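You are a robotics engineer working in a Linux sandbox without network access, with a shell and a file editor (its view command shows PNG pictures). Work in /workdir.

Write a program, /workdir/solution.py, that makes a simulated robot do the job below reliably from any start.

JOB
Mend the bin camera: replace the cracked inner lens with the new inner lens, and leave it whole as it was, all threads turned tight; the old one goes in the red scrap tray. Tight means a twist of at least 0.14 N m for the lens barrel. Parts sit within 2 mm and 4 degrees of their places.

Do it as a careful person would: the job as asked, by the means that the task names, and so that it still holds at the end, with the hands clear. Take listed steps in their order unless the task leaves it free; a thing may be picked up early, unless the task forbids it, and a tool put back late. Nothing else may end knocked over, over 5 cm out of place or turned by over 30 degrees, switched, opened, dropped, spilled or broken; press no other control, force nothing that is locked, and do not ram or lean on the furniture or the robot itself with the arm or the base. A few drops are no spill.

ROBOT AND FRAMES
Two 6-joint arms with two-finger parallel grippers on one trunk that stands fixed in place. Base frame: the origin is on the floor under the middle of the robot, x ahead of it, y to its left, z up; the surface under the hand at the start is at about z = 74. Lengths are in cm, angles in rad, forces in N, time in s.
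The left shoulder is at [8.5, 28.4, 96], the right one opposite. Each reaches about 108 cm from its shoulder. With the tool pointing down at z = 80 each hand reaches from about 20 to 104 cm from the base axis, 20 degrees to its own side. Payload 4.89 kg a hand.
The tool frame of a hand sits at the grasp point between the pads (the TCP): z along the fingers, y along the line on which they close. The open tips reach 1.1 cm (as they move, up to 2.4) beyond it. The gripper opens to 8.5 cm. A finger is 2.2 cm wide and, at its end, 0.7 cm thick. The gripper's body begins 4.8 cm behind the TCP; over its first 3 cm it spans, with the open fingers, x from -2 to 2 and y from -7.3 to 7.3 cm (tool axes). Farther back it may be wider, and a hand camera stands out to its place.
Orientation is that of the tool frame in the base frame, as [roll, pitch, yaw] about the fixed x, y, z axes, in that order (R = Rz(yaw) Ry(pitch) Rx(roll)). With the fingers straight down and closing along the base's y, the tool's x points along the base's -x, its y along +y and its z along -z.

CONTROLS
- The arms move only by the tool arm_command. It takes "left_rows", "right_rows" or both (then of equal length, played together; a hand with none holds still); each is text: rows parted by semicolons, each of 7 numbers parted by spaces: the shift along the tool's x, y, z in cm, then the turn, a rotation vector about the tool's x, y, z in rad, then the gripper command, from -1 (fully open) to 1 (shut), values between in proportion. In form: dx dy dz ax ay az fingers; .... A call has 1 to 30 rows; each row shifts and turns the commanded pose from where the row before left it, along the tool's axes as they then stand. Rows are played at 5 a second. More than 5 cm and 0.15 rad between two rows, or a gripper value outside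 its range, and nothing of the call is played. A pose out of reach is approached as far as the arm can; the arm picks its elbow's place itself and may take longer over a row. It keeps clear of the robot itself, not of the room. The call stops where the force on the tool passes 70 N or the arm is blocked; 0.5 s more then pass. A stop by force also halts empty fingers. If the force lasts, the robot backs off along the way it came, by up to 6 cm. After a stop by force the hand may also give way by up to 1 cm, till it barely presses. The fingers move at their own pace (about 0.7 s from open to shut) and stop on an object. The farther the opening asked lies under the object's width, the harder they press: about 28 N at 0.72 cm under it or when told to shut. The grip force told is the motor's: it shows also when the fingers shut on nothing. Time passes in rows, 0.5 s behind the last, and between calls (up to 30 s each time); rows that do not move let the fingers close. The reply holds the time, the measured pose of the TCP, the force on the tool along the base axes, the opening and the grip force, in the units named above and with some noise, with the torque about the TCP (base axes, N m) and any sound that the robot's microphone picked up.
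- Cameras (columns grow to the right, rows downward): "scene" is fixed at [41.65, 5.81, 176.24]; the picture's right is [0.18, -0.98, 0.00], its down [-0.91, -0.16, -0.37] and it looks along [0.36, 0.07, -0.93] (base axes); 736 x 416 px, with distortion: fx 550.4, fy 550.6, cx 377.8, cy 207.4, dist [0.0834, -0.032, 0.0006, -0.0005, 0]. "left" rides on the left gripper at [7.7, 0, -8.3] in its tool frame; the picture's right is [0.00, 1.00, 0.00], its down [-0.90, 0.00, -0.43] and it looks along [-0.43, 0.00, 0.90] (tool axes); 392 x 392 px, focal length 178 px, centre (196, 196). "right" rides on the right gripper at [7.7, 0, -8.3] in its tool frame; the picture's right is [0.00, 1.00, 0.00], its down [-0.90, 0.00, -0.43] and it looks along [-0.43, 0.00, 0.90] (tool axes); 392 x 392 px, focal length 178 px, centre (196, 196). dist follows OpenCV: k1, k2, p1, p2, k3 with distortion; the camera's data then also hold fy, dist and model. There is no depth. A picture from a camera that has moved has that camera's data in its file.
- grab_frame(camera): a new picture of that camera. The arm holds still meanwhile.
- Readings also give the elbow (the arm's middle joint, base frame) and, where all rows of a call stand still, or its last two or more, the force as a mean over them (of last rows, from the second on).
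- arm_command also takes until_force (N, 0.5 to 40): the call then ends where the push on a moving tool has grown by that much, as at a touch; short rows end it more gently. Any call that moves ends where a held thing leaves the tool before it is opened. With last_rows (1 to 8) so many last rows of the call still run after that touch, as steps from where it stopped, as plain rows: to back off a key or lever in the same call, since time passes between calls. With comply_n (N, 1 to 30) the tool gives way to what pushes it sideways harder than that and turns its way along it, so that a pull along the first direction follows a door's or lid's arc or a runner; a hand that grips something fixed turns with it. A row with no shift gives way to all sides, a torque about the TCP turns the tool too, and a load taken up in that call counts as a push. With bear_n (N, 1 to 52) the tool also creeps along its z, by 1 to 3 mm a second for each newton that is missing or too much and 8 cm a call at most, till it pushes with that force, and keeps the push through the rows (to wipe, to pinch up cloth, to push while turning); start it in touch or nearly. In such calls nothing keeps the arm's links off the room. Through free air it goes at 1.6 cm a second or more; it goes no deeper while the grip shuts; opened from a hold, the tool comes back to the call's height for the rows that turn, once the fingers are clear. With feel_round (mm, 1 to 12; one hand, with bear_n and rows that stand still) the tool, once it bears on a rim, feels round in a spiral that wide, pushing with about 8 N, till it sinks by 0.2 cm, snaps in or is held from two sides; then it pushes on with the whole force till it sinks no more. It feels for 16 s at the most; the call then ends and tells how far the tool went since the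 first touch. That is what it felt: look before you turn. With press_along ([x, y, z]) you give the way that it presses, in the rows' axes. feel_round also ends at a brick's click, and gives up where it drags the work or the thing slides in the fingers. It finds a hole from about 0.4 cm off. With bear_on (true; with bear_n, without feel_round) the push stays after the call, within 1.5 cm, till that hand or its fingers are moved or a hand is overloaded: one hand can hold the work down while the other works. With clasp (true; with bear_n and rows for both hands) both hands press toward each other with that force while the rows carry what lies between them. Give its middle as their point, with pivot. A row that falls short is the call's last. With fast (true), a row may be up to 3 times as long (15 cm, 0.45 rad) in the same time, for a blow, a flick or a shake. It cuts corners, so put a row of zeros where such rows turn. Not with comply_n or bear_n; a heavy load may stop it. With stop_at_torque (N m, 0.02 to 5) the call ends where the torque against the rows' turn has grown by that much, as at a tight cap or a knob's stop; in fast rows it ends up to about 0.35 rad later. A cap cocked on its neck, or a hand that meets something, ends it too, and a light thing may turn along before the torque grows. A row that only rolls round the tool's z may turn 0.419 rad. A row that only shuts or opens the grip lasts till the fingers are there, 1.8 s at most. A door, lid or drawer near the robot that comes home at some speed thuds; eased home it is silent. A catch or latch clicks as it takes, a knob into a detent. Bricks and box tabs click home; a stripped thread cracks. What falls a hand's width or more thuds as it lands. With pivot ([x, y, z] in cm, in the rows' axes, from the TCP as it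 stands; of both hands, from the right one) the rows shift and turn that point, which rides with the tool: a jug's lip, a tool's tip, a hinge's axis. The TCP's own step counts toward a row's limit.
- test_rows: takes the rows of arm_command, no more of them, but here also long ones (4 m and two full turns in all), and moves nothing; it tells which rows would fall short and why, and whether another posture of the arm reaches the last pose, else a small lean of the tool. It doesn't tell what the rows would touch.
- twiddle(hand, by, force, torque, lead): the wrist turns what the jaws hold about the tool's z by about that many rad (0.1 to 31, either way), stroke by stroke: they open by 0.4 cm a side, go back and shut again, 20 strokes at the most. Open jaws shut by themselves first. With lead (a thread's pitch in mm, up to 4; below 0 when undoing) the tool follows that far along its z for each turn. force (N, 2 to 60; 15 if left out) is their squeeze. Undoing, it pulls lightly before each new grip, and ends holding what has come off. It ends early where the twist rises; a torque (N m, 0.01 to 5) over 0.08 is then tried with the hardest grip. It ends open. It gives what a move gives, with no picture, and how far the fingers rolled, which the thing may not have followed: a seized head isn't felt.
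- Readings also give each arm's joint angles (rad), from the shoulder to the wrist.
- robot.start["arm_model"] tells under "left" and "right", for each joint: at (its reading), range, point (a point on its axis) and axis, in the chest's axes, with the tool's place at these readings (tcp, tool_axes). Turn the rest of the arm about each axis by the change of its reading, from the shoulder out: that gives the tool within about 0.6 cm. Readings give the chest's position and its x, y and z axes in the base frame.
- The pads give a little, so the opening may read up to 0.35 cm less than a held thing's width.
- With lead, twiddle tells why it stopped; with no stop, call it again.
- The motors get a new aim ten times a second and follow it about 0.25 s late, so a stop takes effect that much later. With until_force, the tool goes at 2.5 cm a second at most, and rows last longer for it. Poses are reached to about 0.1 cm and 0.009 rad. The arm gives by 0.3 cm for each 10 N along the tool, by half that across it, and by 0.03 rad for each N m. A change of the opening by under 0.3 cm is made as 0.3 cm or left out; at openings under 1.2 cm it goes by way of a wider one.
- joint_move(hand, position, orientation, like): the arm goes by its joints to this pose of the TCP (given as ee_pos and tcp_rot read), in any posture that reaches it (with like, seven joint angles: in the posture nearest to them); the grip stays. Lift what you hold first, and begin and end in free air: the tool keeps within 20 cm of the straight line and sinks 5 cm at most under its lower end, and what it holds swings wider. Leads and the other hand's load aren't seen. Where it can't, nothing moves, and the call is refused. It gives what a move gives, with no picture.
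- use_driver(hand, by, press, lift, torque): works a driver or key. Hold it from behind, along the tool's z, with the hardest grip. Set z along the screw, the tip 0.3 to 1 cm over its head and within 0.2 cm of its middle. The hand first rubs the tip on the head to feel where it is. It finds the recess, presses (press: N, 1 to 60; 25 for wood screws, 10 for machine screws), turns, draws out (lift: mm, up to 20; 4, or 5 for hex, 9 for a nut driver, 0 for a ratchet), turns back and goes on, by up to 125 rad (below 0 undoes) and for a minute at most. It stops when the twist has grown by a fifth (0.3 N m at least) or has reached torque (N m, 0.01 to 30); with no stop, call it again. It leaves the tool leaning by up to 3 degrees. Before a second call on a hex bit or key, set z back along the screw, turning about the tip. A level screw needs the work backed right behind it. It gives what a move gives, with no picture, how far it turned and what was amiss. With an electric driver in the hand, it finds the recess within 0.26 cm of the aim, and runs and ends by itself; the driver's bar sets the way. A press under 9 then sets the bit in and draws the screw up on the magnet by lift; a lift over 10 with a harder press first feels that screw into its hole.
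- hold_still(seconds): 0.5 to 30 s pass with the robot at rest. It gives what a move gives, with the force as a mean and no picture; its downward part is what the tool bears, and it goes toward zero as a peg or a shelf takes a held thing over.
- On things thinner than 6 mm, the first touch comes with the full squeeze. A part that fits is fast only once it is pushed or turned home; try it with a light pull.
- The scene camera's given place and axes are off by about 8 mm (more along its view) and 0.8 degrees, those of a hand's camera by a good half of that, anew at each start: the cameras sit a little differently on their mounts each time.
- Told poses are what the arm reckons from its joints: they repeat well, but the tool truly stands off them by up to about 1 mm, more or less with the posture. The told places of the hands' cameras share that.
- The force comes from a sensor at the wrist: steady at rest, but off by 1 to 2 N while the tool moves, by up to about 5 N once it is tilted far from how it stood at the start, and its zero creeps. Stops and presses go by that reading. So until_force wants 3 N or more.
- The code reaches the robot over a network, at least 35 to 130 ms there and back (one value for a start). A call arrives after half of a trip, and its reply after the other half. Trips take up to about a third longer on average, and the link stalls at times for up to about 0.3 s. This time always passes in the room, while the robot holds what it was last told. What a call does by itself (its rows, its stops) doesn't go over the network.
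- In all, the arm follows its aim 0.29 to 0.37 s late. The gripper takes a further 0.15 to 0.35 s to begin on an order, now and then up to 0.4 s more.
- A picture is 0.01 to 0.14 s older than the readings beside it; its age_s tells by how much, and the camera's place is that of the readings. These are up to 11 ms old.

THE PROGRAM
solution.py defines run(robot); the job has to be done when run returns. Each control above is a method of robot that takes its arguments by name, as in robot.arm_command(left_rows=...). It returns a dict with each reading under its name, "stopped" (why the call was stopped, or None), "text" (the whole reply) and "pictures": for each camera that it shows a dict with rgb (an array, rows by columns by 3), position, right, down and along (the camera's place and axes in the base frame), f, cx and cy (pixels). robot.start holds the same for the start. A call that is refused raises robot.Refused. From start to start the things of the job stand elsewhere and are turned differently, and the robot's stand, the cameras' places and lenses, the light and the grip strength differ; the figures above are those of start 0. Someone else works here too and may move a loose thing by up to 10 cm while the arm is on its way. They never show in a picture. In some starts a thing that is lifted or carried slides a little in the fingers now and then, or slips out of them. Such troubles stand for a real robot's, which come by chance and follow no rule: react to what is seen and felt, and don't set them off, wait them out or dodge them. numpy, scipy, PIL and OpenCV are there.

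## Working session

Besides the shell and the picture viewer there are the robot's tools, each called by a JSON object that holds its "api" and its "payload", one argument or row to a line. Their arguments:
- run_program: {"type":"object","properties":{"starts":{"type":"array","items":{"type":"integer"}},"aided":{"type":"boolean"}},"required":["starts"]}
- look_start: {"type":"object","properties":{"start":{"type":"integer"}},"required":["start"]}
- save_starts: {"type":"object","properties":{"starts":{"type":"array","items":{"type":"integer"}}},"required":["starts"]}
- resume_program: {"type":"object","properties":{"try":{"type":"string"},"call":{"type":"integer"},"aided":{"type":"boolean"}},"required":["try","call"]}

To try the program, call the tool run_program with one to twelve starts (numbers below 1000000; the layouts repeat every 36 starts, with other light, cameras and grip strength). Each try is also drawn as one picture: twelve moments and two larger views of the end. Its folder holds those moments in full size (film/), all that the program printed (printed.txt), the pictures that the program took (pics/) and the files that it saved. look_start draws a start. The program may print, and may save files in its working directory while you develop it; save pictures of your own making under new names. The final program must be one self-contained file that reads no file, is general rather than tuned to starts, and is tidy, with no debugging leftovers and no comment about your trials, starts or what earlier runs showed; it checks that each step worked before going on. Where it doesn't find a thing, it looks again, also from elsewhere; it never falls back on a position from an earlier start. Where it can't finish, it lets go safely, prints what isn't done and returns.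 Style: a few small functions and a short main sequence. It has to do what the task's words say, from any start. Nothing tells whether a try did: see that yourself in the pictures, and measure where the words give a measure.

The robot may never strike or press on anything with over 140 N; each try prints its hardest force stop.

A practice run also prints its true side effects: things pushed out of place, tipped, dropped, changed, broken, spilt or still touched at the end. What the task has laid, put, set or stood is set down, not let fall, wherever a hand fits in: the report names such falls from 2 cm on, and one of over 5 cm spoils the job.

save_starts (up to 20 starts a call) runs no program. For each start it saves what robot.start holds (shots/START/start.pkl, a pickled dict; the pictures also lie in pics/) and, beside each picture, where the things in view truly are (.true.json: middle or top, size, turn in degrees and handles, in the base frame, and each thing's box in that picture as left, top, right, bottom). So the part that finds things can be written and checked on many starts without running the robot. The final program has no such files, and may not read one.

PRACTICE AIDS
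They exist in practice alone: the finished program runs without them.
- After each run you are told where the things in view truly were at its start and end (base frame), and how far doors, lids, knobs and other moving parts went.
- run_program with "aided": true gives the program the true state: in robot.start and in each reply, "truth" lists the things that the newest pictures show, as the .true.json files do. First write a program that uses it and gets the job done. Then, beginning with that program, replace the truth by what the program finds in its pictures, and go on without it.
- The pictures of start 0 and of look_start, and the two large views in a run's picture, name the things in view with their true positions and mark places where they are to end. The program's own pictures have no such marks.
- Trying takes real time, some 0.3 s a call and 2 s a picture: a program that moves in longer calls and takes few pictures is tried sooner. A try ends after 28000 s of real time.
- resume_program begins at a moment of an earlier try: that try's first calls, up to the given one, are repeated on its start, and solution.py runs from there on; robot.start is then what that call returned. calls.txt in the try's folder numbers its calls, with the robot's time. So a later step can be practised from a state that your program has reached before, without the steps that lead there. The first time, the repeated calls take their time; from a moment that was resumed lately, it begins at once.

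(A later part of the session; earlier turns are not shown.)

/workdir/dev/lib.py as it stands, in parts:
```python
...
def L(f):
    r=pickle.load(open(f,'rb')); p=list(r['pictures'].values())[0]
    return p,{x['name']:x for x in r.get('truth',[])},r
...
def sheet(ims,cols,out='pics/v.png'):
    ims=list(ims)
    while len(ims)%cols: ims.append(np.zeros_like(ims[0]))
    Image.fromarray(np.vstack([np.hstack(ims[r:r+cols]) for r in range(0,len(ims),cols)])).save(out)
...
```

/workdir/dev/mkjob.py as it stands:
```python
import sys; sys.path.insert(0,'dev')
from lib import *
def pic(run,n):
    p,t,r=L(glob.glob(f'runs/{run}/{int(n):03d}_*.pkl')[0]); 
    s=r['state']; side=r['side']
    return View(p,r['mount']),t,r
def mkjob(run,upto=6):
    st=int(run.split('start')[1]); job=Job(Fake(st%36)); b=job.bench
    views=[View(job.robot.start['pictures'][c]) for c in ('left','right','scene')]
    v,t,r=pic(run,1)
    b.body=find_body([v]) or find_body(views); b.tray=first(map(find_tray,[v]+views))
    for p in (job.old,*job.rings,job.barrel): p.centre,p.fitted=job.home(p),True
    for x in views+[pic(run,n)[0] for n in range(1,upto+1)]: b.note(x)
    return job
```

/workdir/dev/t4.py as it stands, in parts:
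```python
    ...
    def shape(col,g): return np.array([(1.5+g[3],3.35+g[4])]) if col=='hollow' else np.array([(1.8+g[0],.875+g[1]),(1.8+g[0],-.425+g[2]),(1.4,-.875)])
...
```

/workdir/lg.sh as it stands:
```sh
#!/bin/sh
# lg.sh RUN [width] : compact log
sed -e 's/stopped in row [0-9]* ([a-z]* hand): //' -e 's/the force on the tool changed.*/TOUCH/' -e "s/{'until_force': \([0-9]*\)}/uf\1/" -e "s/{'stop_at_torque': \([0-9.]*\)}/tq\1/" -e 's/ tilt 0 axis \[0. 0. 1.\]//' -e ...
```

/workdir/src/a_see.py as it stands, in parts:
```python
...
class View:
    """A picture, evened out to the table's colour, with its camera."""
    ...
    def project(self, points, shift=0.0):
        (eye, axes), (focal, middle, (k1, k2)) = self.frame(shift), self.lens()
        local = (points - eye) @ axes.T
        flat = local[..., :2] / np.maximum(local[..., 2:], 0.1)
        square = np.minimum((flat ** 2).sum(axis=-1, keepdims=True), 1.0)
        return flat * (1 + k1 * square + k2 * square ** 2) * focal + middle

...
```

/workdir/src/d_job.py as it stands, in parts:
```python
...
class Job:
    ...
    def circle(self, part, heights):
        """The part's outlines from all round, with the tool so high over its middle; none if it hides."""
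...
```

{"api": "run_program", "payload": {
  "starts": [9,11,12,13,14,25,28,29,30,31,33,34],
  "aided": true
}}

```text
start 9: the program ran to its end; ended at 1224 s after 613 calls; force stops 0; side effects: none; picture: runs/021_start9/film.png
truly, at the start (base frame, cm): inner lens middle [85.1, 27.7, 74.9], turned 45.0 degrees; light filter middle [87.5, 5.0, 84.1], turned -90.0 degrees; lens barrel middle [87.5, 5.0, 82.0], turned -90.0 degrees; red scrap tray top [90.5, -30.0, 74.4], turned 90.0 degrees; scrap tray middle [90.5, -30.0, 75.5], turned -90.0 degrees
truly, at the end (base frame, cm): light filter middle [87.5, 5.0, 84.1], turned 175.0 degrees; lens barrel middle [87.5, 5.0, 82.0], turned 127.0 degrees; cracked inner lens middle [90.2, -29.9, 75.3], turned 143.0 degrees; red scrap tray top [90.5, -30.0, 74.4], turned 90.0 degrees
The new lens is fitted, the barrel is tight and the cracked lens is in the tray.

start 11: the program ran to its end; ended at 2016 s after 1002 calls; force stops 0; side effects: none; picture: runs/021_start11/film.png
truly, at the start (base frame, cm): inner lens middle [76.5, 11.4, 74.9], turned -101.0 degrees; light filter middle [87.5, 5.0, 84.1], turned -90.0 degrees; lens barrel middle [87.5, 5.0, 82.0], turned -90.0 degrees; red scrap tray top [90.5, -30.0, 74.4], turned 90.0 degrees
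truly, at the end (base frame, cm): inner lens middle [87.5, 5.0, 80.2], turned -107.0 degrees; iris ring middle [81.0, 5.2, 74.9], turned -118.0 degrees; outer lens middle [65.0, 0.0, 74.9], turned -33.0 degrees; light filter middle [68.0, 9.0, 74.9], turned -94.0 degrees; lens barrel middle [75.1, 1.0, 77.4], turned -23.0 degrees; cracked inner lens middle [90.5, -30.0, 75.3], turned 137.0 degrees; red scrap tray top [90.5, -30.0, 74.4], turned 90.0 degrees; leaflet middle [108.2, 9.3, 87.3], turned -74.0 degrees; scrap tray middle [90.5, -30.0, 75.5], turned -90.0 degrees
lution.py", line 299, in play
    self.reply = self.robot.arm_command(**{f"{self.side}_rows": text}, **options)
                 ~~~~~~~~~~~~~~~~~~~~~~^^^^^^^^^^^^^^^^^^^^^^^^^^^^^^^^^^^^^^^^^^
  File "solution.py", line 1141, in _chaos
    return _plain(s, **k)
  File "solution.py", line 1063, in arm_command
    rep = s.r.arm_command(**k); s._t(rep); s.state = rep
                                ~~~~^^^^^
  File "solution.py", line 1058, in _t
    if _S["calls"] > _BUDGET: raise RuntimeError("dev budget")
                              ^^^^^^^^^^^^^^^^^^^^^^^^^^^^^^^^
RuntimeError: dev budget

start 12: the program ran to its end; ended at 650 s after 261 calls; force stops 0; side effects: none; picture: runs/021_start12/film.png
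truly, at the start (base frame, cm): inner lens middle [72.5, 12.8, 74.9], turned 30.0 degrees; light filter middle [82.5, 5.0, 84.1], turned -90.0 degrees; lens barrel middle [82.5, 5.0, 82.0], turned -90.0 degrees; red scrap tray top [85.5, -30.0, 74.4], turned 90.0 degrees; scrap tray middle [85.5, -30.0, 75.5], turned -90.0 degrees
truly, at the end (base frame, cm): inner lens middle [72.5, 12.8, 74.9], turned 30.0 degrees; iris ring middle [82.5, 5.1, 81.5], turned -90.0 degrees; outer lens middle [82.6, 5.1, 82.8], turned -90.0 degrees; light filter middle [82.6, 5.1, 84.1], turned -91.0 degrees; lens barrel middle [46.2, -42.2, 76.3], turned -116.0 degrees; cracked inner lens middle [82.5, 5.0, 80.2], turned -90.0 degrees; red scrap tray top [85.5, -30.0, 74.4], turned 90.0 degrees
Stopped: the lens barrel is nowhere to be seen. Not done: taking off the barrel; taking off the rings; scrapping the cracked lens; fitting the new lens, the rings and the barrel.

start 13: the program ran to its end; ended at 1092 s after 474 calls; force stops 0; side effects: none; picture: runs/021_start13/film.png
truly, at the start (base frame, cm): inner lens middle [65.0, 31.7, 74.9], turned -148.0 degrees; light filter middle [72.5, 5.0, 84.1], turned -90.0 degrees; lens barrel middle [72.5, 5.0, 82.0], turned -90.0 degrees; red scrap tray top [75.5, -30.0, 74.4], turned 90.0 degrees
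truly, at the end (base frame, cm): inner lens middle [65.0, 31.7, 74.9], turned -148.0 degrees; iris ring middle [60.0, -3.9, 74.9], turned -102.0 degrees; outer lens middle [60.0, 14.0, 74.9], turned -89.0 degrees; light filter middle [60.1, 5.0, 74.9], turned -97.0 degrees; lens barrel middle [79.2, -21.4, 76.2], turned 149.0 degrees; cracked inner lens middle [48.0, -17.0, 74.9], turned -94.0 degrees; red scrap tray top [75.3, -32.1, 74.4], turned 92.0 degrees
Stopped: the cracked lens cannot be stood upright. Not done: scrapping the cracked lens; fitting the new lens, the rings and the barrel.

start 14: the program ran to its end; ended at 492 s after 200 calls; force stops 0; side effects: cm barrel on the floor; picture: runs/021_start14/film.png
truly, at the start (base frame, cm): inner lens middle [78.8, 27.1, 74.9], turned -55.0 degrees; light filter middle [82.5, 10.0, 84.1], turned -90.0 degrees; lens barrel middle [82.5, 10.0, 82.0], turned -90.0 degrees; red scrap tray top [85.5, -25.0, 74.4], turned 90.0 degrees; scrap tray middle [85.5, -25.0, 75.5], turned -90.0 degrees
truly, at the end (base frame, cm): inner lens middle [78.8, 27.1, 74.9], turned -55.0 degrees; iris ring middle [82.5, 10.0, 81.5], turned -90.0 degrees; outer lens middle [82.5, 10.0, 82.8], turned -90.0 degrees; light filter middle [82.5, 10.0, 84.1], turned -90.0 degrees; lens barrel middle [34.8, 29.5, 2.3], turned 52.0 degrees; cracked inner lens middle [82.5, 10.0, 80.2], turned -90.0 degrees; red scrap tray top [85.5, -25.0, 74.4], turned 90.0 degrees
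Stopped: the lens barrel is nowhere to be seen. Not done: taking off the barrel; taking off the rings; scrapping the cracked lens; fitting the new lens, the rings and the barrel.

start 25: the program ran to its end; ended at 425 s after 175 calls; force stops 0; side effects: cm barrel on the floor; picture: runs/021_start25/film.png
truly, at the start (base frame, cm): inner lens middle [76.0, 23.2, 74.9], turned 19.0 degrees; light filter middle [77.5, 0.0, 84.1], turned -90.0 degrees; lens barrel middle [77.5, 0.0, 82.0], turned -90.0 degrees; red scrap tray top [80.5, -35.0, 74.4], turned 90.0 degrees; leaflet middle [98.4, 12.6, 87.3], turned -86.0 degrees
truly, at the end (base frame, cm): inner lens middle [76.0, 23.2, 74.9], turned 19.0 degrees; iris ring middle [77.5, 0.0, 81.5], turned -90.0 degrees; outer lens middle [77.5, 0.0, 82.8], turned -90.0 degrees; light filter middle [77.5, 0.0, 84.1], turned -90.0 degrees; cracked inner lens middle [77.5, 0.0, 80.2], turned -90.0 degrees; red scrap tray top [80.5, -35.0, 74.4], turned 90.0 degrees
Stopped: the lens barrel is nowhere to be seen. Not done: taking off the barrel; taking off the rings; scrapping the cracked lens; fitting the new lens, the rings and the barrel.

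start 28: the program ran to its end; ended at 2030 s after 1002 calls; force stops 0; side effects: none; picture: runs/021_start28/film.png
truly, at the start (base frame, cm): inner lens middle [76.1, 12.2, 74.9], turned 54.0 degrees; light filter middle [87.5, -5.0, 84.1], turned -90.0 degrees; lens barrel middle [87.5, -5.0, 82.0], turned -90.0 degrees; red scrap tray top [90.5, -40.0, 74.4], turned 90.0 degrees
truly, at the end (base frame, cm): inner lens middle [87.5, -5.0, 80.2], turned 42.0 degrees; iris ring middle [87.5, -5.0, 81.5], turned -79.0 degrees; outer lens middle [87.6, -5.1, 82.8], turned -141.0 degrees; light filter middle [87.5, -5.0, 84.1], turned -40.0 degrees; lens barrel middle [81.1, -11.9, 76.2], turned 3.0 degrees; cracked inner lens middle [90.3, -40.1, 75.3], turned 164.0 degrees; red scrap tray top [90.5, -40.0, 74.4], turned 90.0 degrees; leaflet middle [111.0, -12.3, 87.3], turned -97.0 degrees; scrap tray middle [90.5, -40.0, 75.5], turned -90.0 degrees
^^^^^^^
  File "solution.py", line 576, in look
    view = self.hand.look()
  File "solution.py", line 284, in look
    picture = self.robot.grab_frame(camera=self.side)["pictures"][self.side]
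              ~~~~~~~~~~~~~~~~~~~~~^^^^^^^^^^^^^^^^^^
  File "solution.py", line 1072, in grab_frame
    rep = s.r.grab_frame(camera=camera); s._t(rep); _S["n"] += 1
                                         ~~~~^^^^^
  File "solution.py", line 1058, in _t
    if _S["calls"] > _BUDGET: raise RuntimeError("dev budget")
                              ^^^^^^^^^^^^^^^^^^^^^^^^^^^^^^^^
RuntimeError: dev budget

start 29: the program ran to its end; ended at 864 s after 460 calls; force stops 0; side effects: none; picture: runs/021_start29/film.png
truly, at the start (base frame, cm): inner lens middle [76.5, 31.9, 74.9], turned 107.0 degrees; light filter middle [77.5, 15.0, 84.1], turned -90.0 degrees; lens barrel middle [77.5, 15.0, 82.0], turned -90.0 degrees; red scrap tray top [80.5, -20.0, 74.4], turned 90.0 degrees; scrap tray middle [80.5, -20.0, 75.5], turned -90.0 degrees
truly, at the end (base frame, cm): light filter middle [77.5, 15.0, 84.1], turned -159.0 degrees; lens barrel middle [77.5, 15.0, 82.0], turned 129.0 degrees; cracked inner lens middle [80.4, -20.0, 75.3], turned -138.0 degrees; red scrap tray top [80.5, -20.0, 74.4], turned 90.0 degrees
The new lens is fitted, the barrel is tight and the cracked lens is in the tray.

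start 30: the program ran to its end; ended at 450 s after 188 calls; force stops 0; side effects: none; picture: runs/021_start30/film.png
truly, at the start (base frame, cm): inner lens middle [85.1, 39.0, 74.9], turned 66.0 degrees; light filter middle [87.5, 15.0, 84.1], turned -90.0 degrees; lens barrel middle [87.5, 15.0, 82.0], turned -90.0 degrees; red scrap tray top [90.5, -20.0, 74.4], turned 90.0 degrees
truly, at the end (base frame, cm): inner lens middle [85.1, 39.0, 74.9], turned 66.0 degrees; iris ring middle [87.5, 15.0, 81.5], turned -90.0 degrees; outer lens middle [87.5, 15.0, 82.8], turned -90.0 degrees; light filter middle [87.5, 15.0, 84.1], turned -90.0 degrees; lens barrel middle [62.7, 70.3, 76.3], turned -80.0 degrees; cracked inner lens middle [87.5, 15.0, 80.2], turned -90.0 degrees; red scrap tray top [90.5, -20.0, 74.4], turned 90.0 degrees
Stopped: the lens barrel is nowhere to be seen. Not done: taking off the barrel; taking off the rings; scrapping the cracked lens; fitting the new lens, the rings and the barrel.

start 31: the program ran to its end; ended at 1095 s after 478 calls; force stops 0; side effects: none; picture: runs/021_start31/film.png
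truly, at the start (base frame, cm): inner lens middle [82.3, 27.5, 74.9], turned 140.0 degrees; light filter middle [87.5, 10.0, 84.1], turned -90.0 degrees; lens barrel middle [87.5, 10.0, 82.0], turned -90.0 degrees; red scrap tray top [90.5, -25.0, 74.4], turned 90.0 degrees
truly, at the end (base frame, cm): inner lens middle [82.3, 27.5, 74.9], turned 140.0 degrees; iris ring middle [65.0, 10.0, 74.9], turned -98.0 degrees; outer lens middle [75.0, -0.1, 74.9], turned 174.0 degrees; light filter middle [79.5, 12.3, 74.9], turned -113.0 degrees; lens barrel middle [75.1, 9.9, 77.4], turned -20.0 degrees; cracked inner lens middle [63.0, -13.0, 74.9], turned 27.0 degrees; red scrap tray top [90.5, -25.0, 74.4], turned 90.0 degrees
Stopped: the cracked lens cannot be stood upright. Not done: scrapping the cracked lens; fitting the new lens, the rings and the barrel.

start 33: the program ran to its end; ended at 494 s after 205 calls; force stops 0; side effects: cm barrel on the floor; picture: runs/021_start33/film.png
truly, at the start (base frame, cm): inner lens middle [77.0, 23.6, 74.9], turned 170.0 degrees; light filter middle [87.5, -5.0, 84.1], turned -90.0 degrees; lens barrel middle [87.5, -5.0, 82.0], turned -90.0 degrees; red scrap tray top [90.5, -40.0, 74.4], turned 90.0 degrees
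truly, at the end (base frame, cm): inner lens middle [77.0, 23.6, 74.9], turned 170.0 degrees; iris ring middle [87.5, -5.0, 81.5], turned -90.0 degrees; outer lens middle [87.5, -5.0, 82.8], turned -90.0 degrees; light filter middle [87.5, -5.0, 84.1], turned -90.0 degrees; lens barrel middle [32.6, -0.7, 2.3], turned -122.0 degrees; cracked inner lens middle [87.5, -5.0, 80.2], turned -90.0 degrees; red scrap tray top [90.5, -40.0, 74.4], turned 90.0 degrees
Stopped: the lens barrel is nowhere to be seen. Not done: taking off the barrel; taking off the rings; scrapping the cracked lens; fitting the new lens, the rings and the barrel.

start 34: the program ran to its end; ended at 1129 s after 520 calls; force stops 0; side effects: none; picture: runs/021_start34/film.png
truly, at the start (base frame, cm): inner lens middle [88.4, -0.1, 74.9], turned -92.0 degrees; light filter middle [77.5, -5.0, 84.1], turned -90.0 degrees; lens barrel middle [77.5, -5.0, 82.0], turned -90.0 degrees; red scrap tray top [80.5, -40.0, 74.4], turned 90.0 degrees
truly, at the end (base frame, cm): inner lens middle [88.4, -0.1, 74.9], turned -92.0 degrees; iris ring middle [66.8, 2.8, 74.9], turned -156.0 degrees; outer lens middle [56.0, -14.0, 74.9], turned -17.0 degrees; light filter middle [65.0, -14.1, 74.9], turned -161.0 degrees; lens barrel middle [60.8, -2.5, 76.3], turned 111.0 degrees; cracked inner lens middle [56.1, 16.9, 74.9], turned -124.0 degrees; red scrap tray top [80.5, -40.5, 74.4], turned 90.0 degrees
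Stopped: the cracked lens cannot be stood upright. Not done: scrapping the cracked lens; fitting the new lens, the rings and the barrel.
```

```bash
cd /workdir; for s in 13 31 34; do echo == $s; ./lg.sh 021_start$s 170 | tail -32; done
```

```text
== 13
 349 785.6 > r uf5 [48.08, -17.68, 76.82] F [1.4, 0.5, 2.0] Mz 0.11 w 6.44 
 350 786.7 close_on r cracked lens
 351 788.6 put_down r cracked lens [48. -17.] -0.61
 356 799.0 > r uf3 [48.11, -17.68, 76.84] F [1.6, 1.1, 2.5] Mz 0.11 w 3.59 the force on the tool change 
 359 804.4 approach r cracked lens right
 359 804.4 study r cracked lens
 379 854.7 = #85 miss 0.09 err [-0.06 0.05 -0.03] true [48. -17.1 74.9] tilt 180 axis [0. 0. -1.] 
 382 867.2 grasp [48.04 -17.67 76.8 ] yaw-b 1.21 tilt -0.61
 386 877.4 > r uf5 [47.99, -17.74, 76.8] F [1.0, 1.1, 2.1] Mz 0.08 w 6.44 
 387 878.5 close_on r cracked lens
 388 880.3 put_down r cracked lens [48. -17.] -0.61
 393 890.6 > r uf3 [48.17, -17.61, 76.8] F [0.9, 0.6, 2.1] Mz 0.05 w 3.59 the force on the tool change 
 396 895.6 approach r cracked lens right
 396 895.6 study r cracked lens
 416 946.1 = #92 miss 0.14 err [-0.07 0.04 -0.03] true [48.1 -17. 74.9] tilt 180 axis [0. 0. -1.] 
 419 959.5 grasp [48.14 -17.59 76.8 ] yaw-b 1.21 tilt -0.61
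 423 969.9 > r uf5 [48.15, -17.66, 76.8] F [0.9, 0.3, 1.7] Mz 0.05 w 6.44 
 424 971.0 close_on r cracked lens
 425 972.8 put_down r cracked lens [48. -17.] -0.61
 430 983.1 > r uf3 [48.18, -17.68, 76.75] F [1.6, 0.6, 2.8] Mz 0.1 w 3.59 the force on the tool change 
 433 988.1 approach r cracked lens right
 433 988.1 study r cracked lens
 453 1039.4 = #99 miss 0.15 (unseen) 
 456 1052.9 grasp [48.13 -17.63 76.8 ] yaw-b 1.21 tilt -0.61
 460 1063.2 > r uf5 [48.2, -17.61, 76.75] F [1.4, 1.1, 1.6] Mz 0.1 w 6.44 
 461 1064.3 close_on r cracked lens
 462 1066.1 put_down r cracked lens [48. -17.] -0.61
 467 1076.3 > r uf3 [48.15, -17.66, 76.75] F [1.3, 1.3, 1.7] Mz 0.07 w 3.59 the force on the tool change 
 470 1081.3 !! Stuck the cracked lens cannot be stood upright
 470 1081.3 withdraw r
 470 1081.3 free_hand r
 474 1092.0 END real 568 {'inner lens': ([65.0, 31.7, 74.9], 0), 'iris ring': ([60.0, -3.9, 74.9], 0), 'outer lens': ([60.0, 14.0, 74.9], 0), 'light filter': ([60.1, 5.0,
== 31
 350 777.8 > r uf5 [63.05, -13.54, 76.79] F [0.1, 1.1, 1.7] Mz 0.03 w 6.42 
 351 779.0 close_on r cracked lens
 352 780.9 put_down r cracked lens [63. -13.] -0.61
 357 791.5 > r uf3 [63.08, -13.67, 76.83] F [0.2, 1.8, 2.3] Mz 0.02 w 3.57 the force on the tool change 
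 360 796.7 approach r cracked lens right
 360 796.7 study r cracked lens
 381 849.3 = #83 miss 0.14 (unseen) 
 384 861.9 grasp [63.09 -13.68 76.8 ] yaw-b 1.21 tilt -0.61
 388 873.2 > r uf5 [63.05, -13.71, 76.81] F [0.0, 1.0, 1.5] Mz 0.0 w 6.42 
 389 874.4 close_on r cracked lens
 390 876.2 put_down r cracked lens [63. -13.] -0.61
 395 886.8 > r uf3 [63.05, -13.69, 76.77] F [-0.6, 1.1, 2.4] Mz -0.06 w 3.57 the force on the tool change 
 398 891.9 approach r cracked lens right
 398 891.9 study r cracked lens
 419 944.4 = #90 miss 0.12 (unseen) 
 422 957.9 grasp [63. -13.62 76.8 ] yaw-b 1.21 tilt -0.61
 426 969.3 > r uf5 [62.96, -13.69, 76.75] F [-0.1, 0.7, 1.4] Mz 0.01 w 6.42 
 427 970.5 close_on r cracked lens
 428 972.4 put_down r cracked lens [63. -13.] -0.61
 433 983.2 > r uf3 [63.04, -13.66, 76.77] F [0.1, 0.8, 1.9] Mz 0.0 w 3.57 the force on the tool change 
 436 988.4 approach r cracked lens right
 436 988.4 study r cracked lens
 457 1041.0 = #97 miss 0.18 err [-0.09 0.04 -0.03] true [63. -13.1 74.9] tilt 180 axis [0. 0. -1.] 
 460 1053.6 grasp [62.98 -13.69 76.8 ] yaw-b 1.21 tilt -0.61
 464 1064.7 > r uf5 [62.98, -13.65, 76.73] F [0.1, 1.4, 2.1] Mz 0.02 w 6.42 
 465 1065.8 close_on r cracked lens
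 466 1068.1 put_down r cracked lens [63. -13.] -0.61
 471 1078.6 > r uf3 [63.01, -13.57, 76.81] F [0.0, 1.0, 1.7] Mz -0.01 w 3.57 the force on the tool change 
 474 1083.7 !! Stuck the cracked lens cannot be stood upright
 474 1083.7 withdraw r
 474 1083.7 free_hand r
 478 1094.5 END real 565 {'inner lens': ([82.3, 27.5, 74.9], 0), 'outer lens': ([75.0, -0.1, 74.9], 0), 'light filter': ([79.5, 12.3, 74.9], 0), 'lens barrel': ([75.1, 9.
== 34
 404 864.0 > r uf5 [56.32, 16.37, 76.74] F [1.8, -0.1, -1.9] Mz 0.18 w 6.45 
 405 865.1 close_on r cracked lens
 406 867.0 put_down r cracked lens [56. 17.] -0.61
 411 877.5 > r uf3 [56.26, 16.47, 76.83] F [2.3, -0.7, -1.5] Mz 0.18 w 3.59 the force on the tool change 
 414 882.6 approach r cracked lens right
 414 882.6 study r cracked lens
 433 926.7 = #103 miss 0.14 err [-0.08 0.1 -0.03] true [56. 16.9 74.9] tilt 180 axis [0. 0. -1.] 
 434 928.7 grasp [56.22 16.45 76.8 ] yaw-b 1.21 tilt -0.61
 438 941.5 > r uf5 [56.25, 16.45, 76.8] F [1.7, -0.8, -1.6] Mz 0.14 w 6.45 
 439 942.6 close_on r cracked lens
 440 944.5 put_down r cracked lens [56. 17.] -0.61
 445 955.1 > r uf3 [56.39, 16.46, 76.86] F [1.0, -0.5, -1.0] Mz 0.11 w 3.56 the force on the tool change 
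 448 960.4 approach r cracked lens right
 448 960.4 study r cracked lens
 467 1004.8 = #110 miss 0.14 err [-0.05 0.01 -0.03] true [56.1 17. 74.9] tilt 180 axis [0. 0. -1.] 
 468 1007.5 grasp [56.35 16.45 76.8 ] yaw-b 1.21 tilt -0.61
 472 1020.3 > r uf5 [56.32, 16.44, 76.79] F [1.8, -0.4, -2.1] Mz 0.16 w 6.45 
 473 1021.5 close_on r cracked lens
 474 1023.4 put_down r cracked lens [56. 17.] -0.61
 479 1034.0 > r uf3 [56.28, 16.42, 76.8] F [1.1, 0.0, -1.2] Mz 0.13 w 3.56 the force on the tool change 
 482 1039.1 approach r cracked lens right
 482 1039.1 study r cracked lens
 501 1083.5 = #117 miss 0.13 err [-0.03 0.11 -0.03] true [56. 16.9 74.9] tilt 180 axis [0. 0. -1.] 
 502 1086.0 grasp [56.28 16.45 76.8 ] yaw-b 1.21 tilt -0.61
 506 1099.1 > r uf5 [56.31, 16.51, 76.79] F [1.3, -1.2, -2.5] Mz 0.11 w 6.45 
 507 1100.3 close_on r cracked lens
 508 1102.2 put_down r cracked lens [56. 17.] -0.61
 513 1112.7 > r uf3 [56.52, 16.53, 76.8] F [1.2, -1.2, -0.3] Mz 0.05 w 3.56 the force on the tool change 
 516 1117.8 !! Stuck the cracked lens cannot be stood upright
 516 1117.8 withdraw r
 516 1117.8 free_hand r
 520 1129.3 END real 602 {'inner lens': ([88.4, -0.1, 74.9], 0), 'iris ring': ([66.8, 2.8, 74.9], 180), 'outer lens': ([56.0, -14.0, 74.9], 0), 'light filter': ([65.0, -1
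```

```bash
cd /workdir && for s in 11 28; do echo == $s; ./lg.sh 021_start$s 170 | grep -E "DROP|!!|= #|grasp|put_down|OFF" | sed -n '1,200p' | awk 'NR>6' | head -48; done
```

```text
== 11
  99 201.1 put_down l outer lens [65. 0.]
 107 215.0 grasp [87.48 4.99 83.55] yaw-b 0.00 tilt 0.00
 116 227.3 put_down l iris ring [71. 18.]
 124 241.1 grasp [87.48 4.99 82.25] yaw-b 0.00 tilt 0.00
 133 252.3 put_down l cracked lens [75. -9.] 0.0
 158 308.0 = #31 miss 0.05 err [0.04 -0.08 -0.03] true [75. -9. 74.9] [0.127, -0.31, -0.135, 0.002, -0.003, -0.001]
 159 310.1 grasp [75.04 -9.08 76.92] yaw-b 0.60 tilt 0.00
 171 326.6 put_down r cracked lens [90.4 -30. ]
 182 348.1 grasp [76.96 10.35 76.92] yaw-b 1.20 tilt 0.00
 186 356.3 grasp [76.45 11.36 76.92] yaw-b -0.60 tilt 0.00
 195 370.2 DROP new lens row 4 of 6 tilt 0.91
 196 372.5 !! Mishap the left arm fell short of a pose
 197 373.7 put_down l new lens [76. 10.] 0.29
 228 437.9 = #48 miss 0.14 err [-0.06 -0.03 -0.03] true [76.1 10.1 74.9] 
 229 440.9 grasp [76.04 10.07 76.92] yaw-b -0.80 tilt 0.00
 247 467.7 grasp [70.97 18. 76.92] yaw-b -0.40 tilt 0.00
 258 483.1 DROP iris ring row 3 of 9 tilt 0.0
 259 485.8 !! Mishap dev drop
 282 532.9 = #63 miss 0.26 err [0. 0.03 -0.03] true [74.9 15. 74.9] 
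 288 550.7 grasp [74.9 15.03 76.92] yaw-b 0.40 tilt 0.00
 298 566.4 DROP iris ring row 3 of 7 tilt 0.52
 299 570.9 !! Mishap dev drop
 325 621.7 = #75 miss 0.22 err [-0.02 -0.04 -0.03] true [81. 5.2 74.9] 
 332 639.6 grasp [80.98 5.16 76.92] yaw-b -2.60 tilt 0.00
 361 700.0 = #86 miss 0.23 err [-0.02 -0.04 -0.03] true [81. 5.2 74.9] 
 362 701.9 grasp [80.98 5.16 76.92] yaw-b -2.60 tilt 0.00
 391 760.2 = #95 miss 0.19 err [-0.01 -0.02 -0.03] true [81. 5.2 74.9] 
 392 763.1 grasp [80.99 5.18 76.92] yaw-b -2.60 tilt 0.00
 421 821.9 = #104 miss 0.21 err [-0.03 -0.01 -0.03] true [81. 5.2 74.9] 
 422 824.0 grasp [80.97 5.19 76.92] yaw-b -2.60 tilt 0.00
 429 833.1 !! Mishap the iris ring could not be got between the fingers
 453 884.4 = #113 miss 0.19 err [-0.02 -0.02 -0.03] true [81. 5.2 74.9] 
 460 901.8 grasp [80.98 5.18 76.92] yaw-b -2.60 tilt 0.00
 489 961.4 = #124 miss 0.18 err [-0.03 -0.02 -0.03] true [81. 5.2 74.9] 
 490 964.0 grasp [80.97 5.18 76.92] yaw-b -2.60 tilt 0.00
 519 1022.8 = #133 miss 0.22 err [-0.02 -0.02 -0.03] true [81. 5.2 74.9] 
 520 1025.5 grasp [80.98 5.18 76.92] yaw-b -2.60 tilt 0.00
 549 1083.9 = #142 miss 0.25 err [-0.02 -0.02 -0.03] true [81. 5.2 74.9] 
 550 1086.0 grasp [80.98 5.18 76.92] yaw-b -2.60 tilt 0.00
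 557 1095.0 !! Mishap the iris ring could not be got between the fingers
 581 1146.5 = #151 miss 0.21 err [-0.03 -0.02 -0.03] true [81. 5.2 74.9] 
 588 1164.5 grasp [80.97 5.18 76.92] yaw-b -2.60 tilt 0.00
 617 1223.9 = #162 miss 0.21 err [-0.02 -0.02 -0.03] true [81. 5.2 74.9] 
 618 1226.5 grasp [80.98 5.18 76.92] yaw-b -2.60 tilt 0.00
 647 1285.2 = #171 miss 0.22 err [-0.02 -0.02 -0.03] true [81. 5.2 74.9] 
 648 1287.7 grasp [80.98 5.18 76.92] yaw-b -2.60 tilt 0.00
 677 1345.5 = #180 miss 0.22 err [-0.02 -0.02 -0.03] true [81. 5.2 74.9] 
 678 1347.4 grasp [80.98 5.18 76.92] yaw-b -2.60 tilt 0.00
== 28
  99 210.6 put_down r lens barrel [76. -5.]
 117 245.9 = #23 miss 0.11 err [0.02 0.04 0. ] true [87.5 -5. 84.1] [0.48, -0.553, -0.291, -0.007, 0.005, 0.003]
 118 248.0 grasp [87.53 -4.95 86.15] yaw-b 0.00 tilt 0.00
 127 257.8 put_down r light filter [66. -5.]
 128 259.5 DROP light filter row 5 of 9 tilt 0.0
 129 262.7 !! Mishap dev drop
 152 309.7 = #33 miss 0.12 err [-0.02 0.03 0.03] true [76.7 -5. 81.6] tilt 7 axis [-0.12 -0.03 0.99] 
 158 326.6 grasp [87.53 -4.95 84.85] yaw-b 0.00 tilt 0.00
 167 338.2 put_down r outer lens [66. -5.]
 175 352.3 grasp [87.53 -4.95 83.55] yaw-b 0.00 tilt 0.00
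 184 364.4 put_down r iris ring [72. 4.]
 192 378.9 grasp [87.53 -4.95 82.25] yaw-b 0.00 tilt 0.00
 202 393.3 DROP cracked lens row 8 of 13 tilt 0.91
 203 396.3 !! Mishap the right arm fell short of a pose
 204 397.4 put_down r cracked lens [75. -15.] 0.23
 235 460.6 = #53 miss 0.10 err [0.04 0.08 -0.03] true [74.9 -15. 74.9] 
 236 463.3 grasp [74.94 -14.92 76.92] yaw-b 0.60 tilt 0.00
 247 481.6 !! Mishap the held thing left the tool; the commanded pose is now the measured one
 270 528.6 = #63 miss 0.17 err [0.05 0.02 -0.03] true [72.1 -17. 74.9] 
 271 530.9 grasp [72.15 -16.98 76.92] yaw-b 0.20 tilt 0.00
 283 550.7 put_down r cracked lens [90.38 -40. ]
 292 564.3 grasp [77.09 12.5 76.92] yaw-b 0.00 tilt 0.00
 310 592.8 grasp [72.05 4. 76.92] yaw-b 1.00 tilt 0.00
 330 622.4 grasp [66.02 -5.02 76.92] yaw-b 0.00 tilt 0.00
 368 692.3 = #91 miss 0.19 err [-0. 0.03 -0.01] true [76.7 -5. 81.6] tilt 7 axis [-0.15 0. 0.99] 
 369 694.5 grasp [76.7 -4.97 83.64] yaw-b 0.00 tilt 0.00
 375 706.8 put_down r light filter [63. 8.] 0.13
 403 766.5 = #98 miss 0.16 err [-0.03 0.06 -0.03] true [63.1 7.9 74.9] 
 404 769.0 grasp [63.07 7.96 76.92] yaw-b 0.00 tilt 0.00
 422 797.8 grasp [75.99 -5.04 79.4 ] yaw-b 0.00 tilt 0.00
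 434 815.3 !! Mishap the held thing left the tool; the commanded pose is now the measured one
 456 859.9 = #113 miss 0.38 err [0.04 0.02 -0.02] true [79.6 -12. 76.3] tilt 90 axis [0.1 -0.99 -0.02] 
 482 918.6 = #122 miss 0.38 err [0.06 0.02 -0.06] true [79.6 -12. 76.3] tilt 90 axis [0.1 -0.99 -0.03] 
 483 921.2 grasp [79.84 -13.77 77.29] yaw-b -0.18 tilt 0.00
 508 975.8 = #129 miss 0.35 err [0.05 0.04 -0.07] true [80.9 -11.9 76.3] tilt 90 axis [0.1 -1. -0.02] 
 509 977.9 grasp [81.13 -13.66 77.29] yaw-b 0.02 tilt 0.00
 534 1031.1 = #136 miss 0.36 err [-0.04 0.01 -0.02] true [80.9 -11.9 76.3] tilt 90 axis [0.09 -1. -0.03] 
 535 1032.9 grasp [81.02 -13.69 77.34] yaw-b 0.02 tilt 0.00
 560 1085.9 = #143 miss 0.37 err [0.06 0.03 -0. ] true [81. -11.9 76.2] tilt 90 axis [0.06 -1. -0.03] 
 561 1087.9 grasp [81.16 -13.66 77.25] yaw-b 0.02 tilt 0.00
 566 1099.1 !! Mishap the lens barrel could not be got between the fingers
 588 1142.3 = #150 miss 0.34 err [0.04 0.07 -0.06] true [81. -11.9 76.2] tilt 90 axis [0.06 -1. -0.02] 
 614 1200.4 = #159 miss 0.42 err [0.05 0.05 -0.09] true [81. -11.9 76.2] tilt 90 axis [0.06 -1. -0.02] 
 615 1202.8 grasp [81.16 -13.64 77.17] yaw-b 0.02 tilt 0.00
 640 1256.1 = #166 miss 0.37 err [0.05 0.06 -0.02] true [81. -11.9 76.2] tilt 90 axis [0.05 -1. -0.03] 
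 641 1258.0 grasp [81.15 -13.64 77.23] yaw-b 0.02 tilt 0.00
 666 1311.2 = #173 miss 0.37 err [0.05 0.06 -0. ] true [81. -11.9 76.2] tilt 90 axis [0.05 -1. -0.02] 
 667 1313.3 grasp [81.15 -13.63 77.26] yaw-b 0.02 tilt 0.00
```

```bash
cd /workdir && ./lg.sh 021_start11 170 | awk '$1>=332 && $1<=400'| head -16; ./lg.sh 021_start28 170 | awk '$1>=422 && $1<=545' | head -36; ls runs/021_start11 | sed -n '76,80p'; python3 - <<'E'
import sys; sys.path.insert(0,'dev')
from lib import *
ims=[]
for run,ns in (('021_start11',(74,78,79,80)),('021_start28',(120,121,122,129))):
  for n in ns:
    f=glob.glob(f'runs/{run}/{int(n):03d}_*.pkl')[0]; p,t,r=L(f)
    im=(255*(p['rgb']/255.)**0.8).astype('u1'); im=cv2.resize(im,(392,392)) if im.shape[0]!=392 else im.copy()
    cv2.putText(im,f.split('/')[-1][:-4],(3,14),0,0.5,(255,255,0),1); ims.append(im)
sheet(ims,4)
E
```

```text
 332 639.6 grasp [80.98 5.16 76.92] yaw-b -2.60 tilt 0.00
 335 644.7 see#78 iris ring away 0.03 miss 0.18 err [-0.04 -0.03 -0.03] true [81. 5.2 74.9]
 337 648.6 > l uf5 [80.98, 5.14, 76.89] F [0.4, 0.7, 0.9] Mz 0.0 w 6.39 
 338 648.6 see#79 iris ring away inf miss 1.49 err [-0.04 -0.03 -0.03] true [81. 5.2 74.9] UNKNOWN
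 339 650.1 study l iris ring
 361 700.0 = #86 miss 0.23 err [-0.02 -0.04 -0.03] true [81. 5.2 74.9] 
 362 701.9 grasp [80.98 5.16 76.92] yaw-b -2.60 tilt 0.00
 365 705.6 see#87 iris ring away 0.04 miss 0.19 err [-0.06 -0.04 -0.03] true [81. 5.2 74.9]
 367 709.4 > l uf5 [80.94, 5.15, 76.9] F [0.5, 0.8, 0.5] Mz 0.01 w 6.39 
 368 709.4 see#88 iris ring away inf miss 1.38 err [-0.06 -0.04 -0.03] true [81. 5.2 74.9] UNKNOWN
 369 711.0 study l iris ring
 391 760.2 = #95 miss 0.19 err [-0.01 -0.02 -0.03] true [81. 5.2 74.9] 
 392 763.1 grasp [80.99 5.18 76.92] yaw-b -2.60 tilt 0.00
 395 766.5 see#96 iris ring away 0.07 miss 0.19 err [-0.07 -0.06 -0.03] true [81. 5.2 74.9]
 397 770.3 > l uf5 [80.9, 5.14, 76.96] F [0.6, 0.5, 0.7] Mz 0.0 w 6.39 
 398 770.3 see#97 iris ring away inf miss 1.24 err [-0.07 -0.06 -0.03] true [81. 5.2 74.9] UNKNOWN
 422 797.8 grasp [75.99 -5.04 79.4 ] yaw-b 0.00 tilt 0.00
 426 802.6 see#104 lens barrel away 0.07 miss 0.05 err [0.02 0.06 -0.05] true [75.9 -5.1 77.4]
 428 807.2 > r uf5 [75.92, -5.0, 79.39] F [-0.1, 0.3, 1.4] Mz 0.01 w 7.39 
 429 807.2 see#105 lens barrel away 0.05 miss 0.24 err [0.05 0.1 -0.05] true [75.9 -5.1 77.4]
 430 808.6 close_on r lens barrel
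 432 810.5 see#106 lens barrel away 0.04 miss 0.36 err [0.08 0.03 -0.05] true [75.9 -5. 77.4]
 432 810.5 lower_on r lens barrel [87.53 -4.95 82.5 ] 2.83
 434 815.3 > r  [79.01, -4.97, 92.14] F [-0.3, 0.7, 1.0] Mz 0.02 w 1.99 the held thing left the tool; ['heard: thud']
 434 815.3 !! Mishap the held thing left the tool; the commanded pose is now the measured one
 434 815.3 free_hand r
 438 820.8 take_stock r
 438 820.8 study r lens barrel
 456 859.9 = #113 miss 0.38 err [0.04 0.02 -0.02] true [79.6 -12. 76.3] tilt 90 axis [0.1 -0.99 -0.02] 
 456 859.9 in_place r light filter
 460 869.8 see#114 light filter away 0.06 miss 0.08 err [0.03 0.1 0. ] true [87.5 -5. 84.1]
 462 875.8 see#115 light filter away 0.05 miss 0.08 err [0.01 0. 0. ] true [87.5 -5. 84.1]
 462 875.8 build r
 462 875.8 take_off_barrel r
 462 875.8 screw_on r
 462 875.8 approach r lens barrel right
 462 875.8 study r lens barrel
 482 918.6 = #122 miss 0.38 err [0.06 0.02 -0.06] true [79.6 -12. 76.3] tilt 90 axis [0.1 -0.99 -0.03] 
 483 921.2 grasp [79.84 -13.77 77.29] yaw-b -0.18 tilt 0.00
 487 930.4 > r uf5 [79.97, -13.78, 79.96] F [0.3, 0.0, 2.1] Mz -0.01 w 7.43 TOUCH
 488 931.9 study r lens barrel
 508 975.8 = #129 miss 0.35 err [0.05 0.04 -0.07] true [80.9 -11.9 76.3] tilt 90 axis [0.1 -1. -0.02] 
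 509 977.9 grasp [81.13 -13.66 77.29] yaw-b 0.02 tilt 0.00
 513 987.9 > r uf5 [81.22, -13.67, 79.98] F [0.0, 0.3, 2.6] Mz 0.01 w 7.43 TOUCH
 514 989.2 study r lens barrel
 534 1031.1 = #136 miss 0.36 err [-0.04 0.01 -0.02] true [80.9 -11.9 76.3] tilt 90 axis [0.09 -1. -0.03] 
 535 1032.9 grasp [81.02 -13.69 77.34] yaw-b 0.02 tilt 0.00
 539 1042.8 > r uf5 [81.03, -13.64, 79.91] F [-0.3, 0.6, 1.3] Mz 0.01 w 7.43 TOUCH
 540 1044.1 study r lens barrel
076_in_place-new.pkl
077_in_place-new.pkl
078_approach-iris.pkl
079_approach-iris.pkl
080_study-iris.pkl
```

View /workdir/pics/v.png

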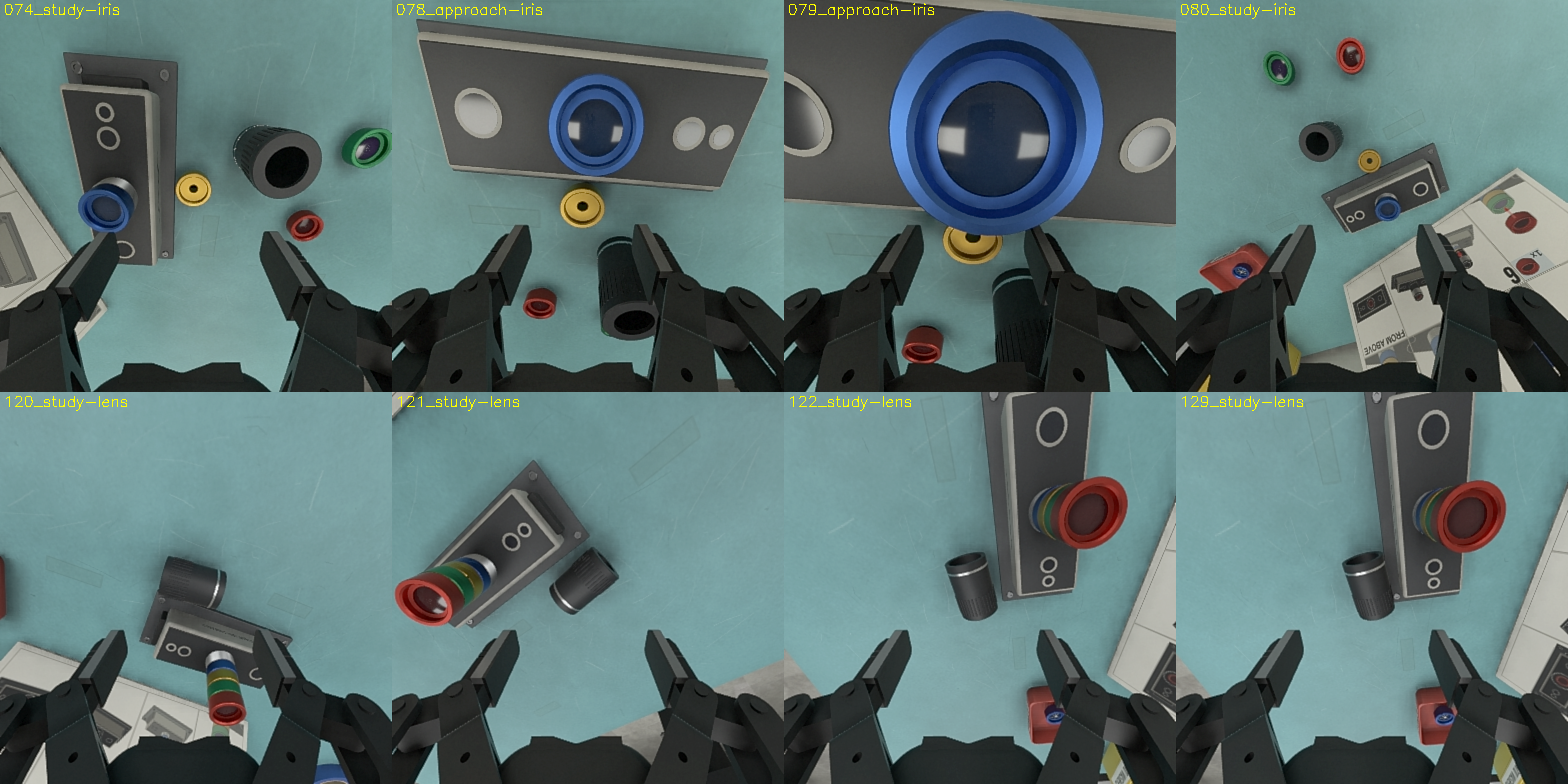

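```bash
cd /workdir && python3 - <<'E'
import sys; sys.path.insert(0,'dev')
from mkjob import *
ims=[]
for run,pos in (('021_start12',(46.2,-42.2,76.3)),('021_start30',(62.7,70.3,76.3))):
  k=0
  for f in sorted(glob.glob(f'runs/{run}/*.pkl'))[6:]:
    p,t,r=L(f); v=View(p,r['mount']); uv=v.project(np.array(pos)[None])[0]
    if 'lens barrel' in t and k<6:
        k+=1
        im=(255*(p['rgb']/255.)**0.8).astype('u1').copy(); cv2.circle(im,tuple(uv.astype(int)),30,(255,0,255),1); im=cv2.resize(im,(392,392))
        cv2.putText(im,run+f.split('/')[-1][:-4],(3,14),0,0.5,(255,255,0),1); ims.append(im)
sheet(ims,4)
E
```

```text
(no output)
```

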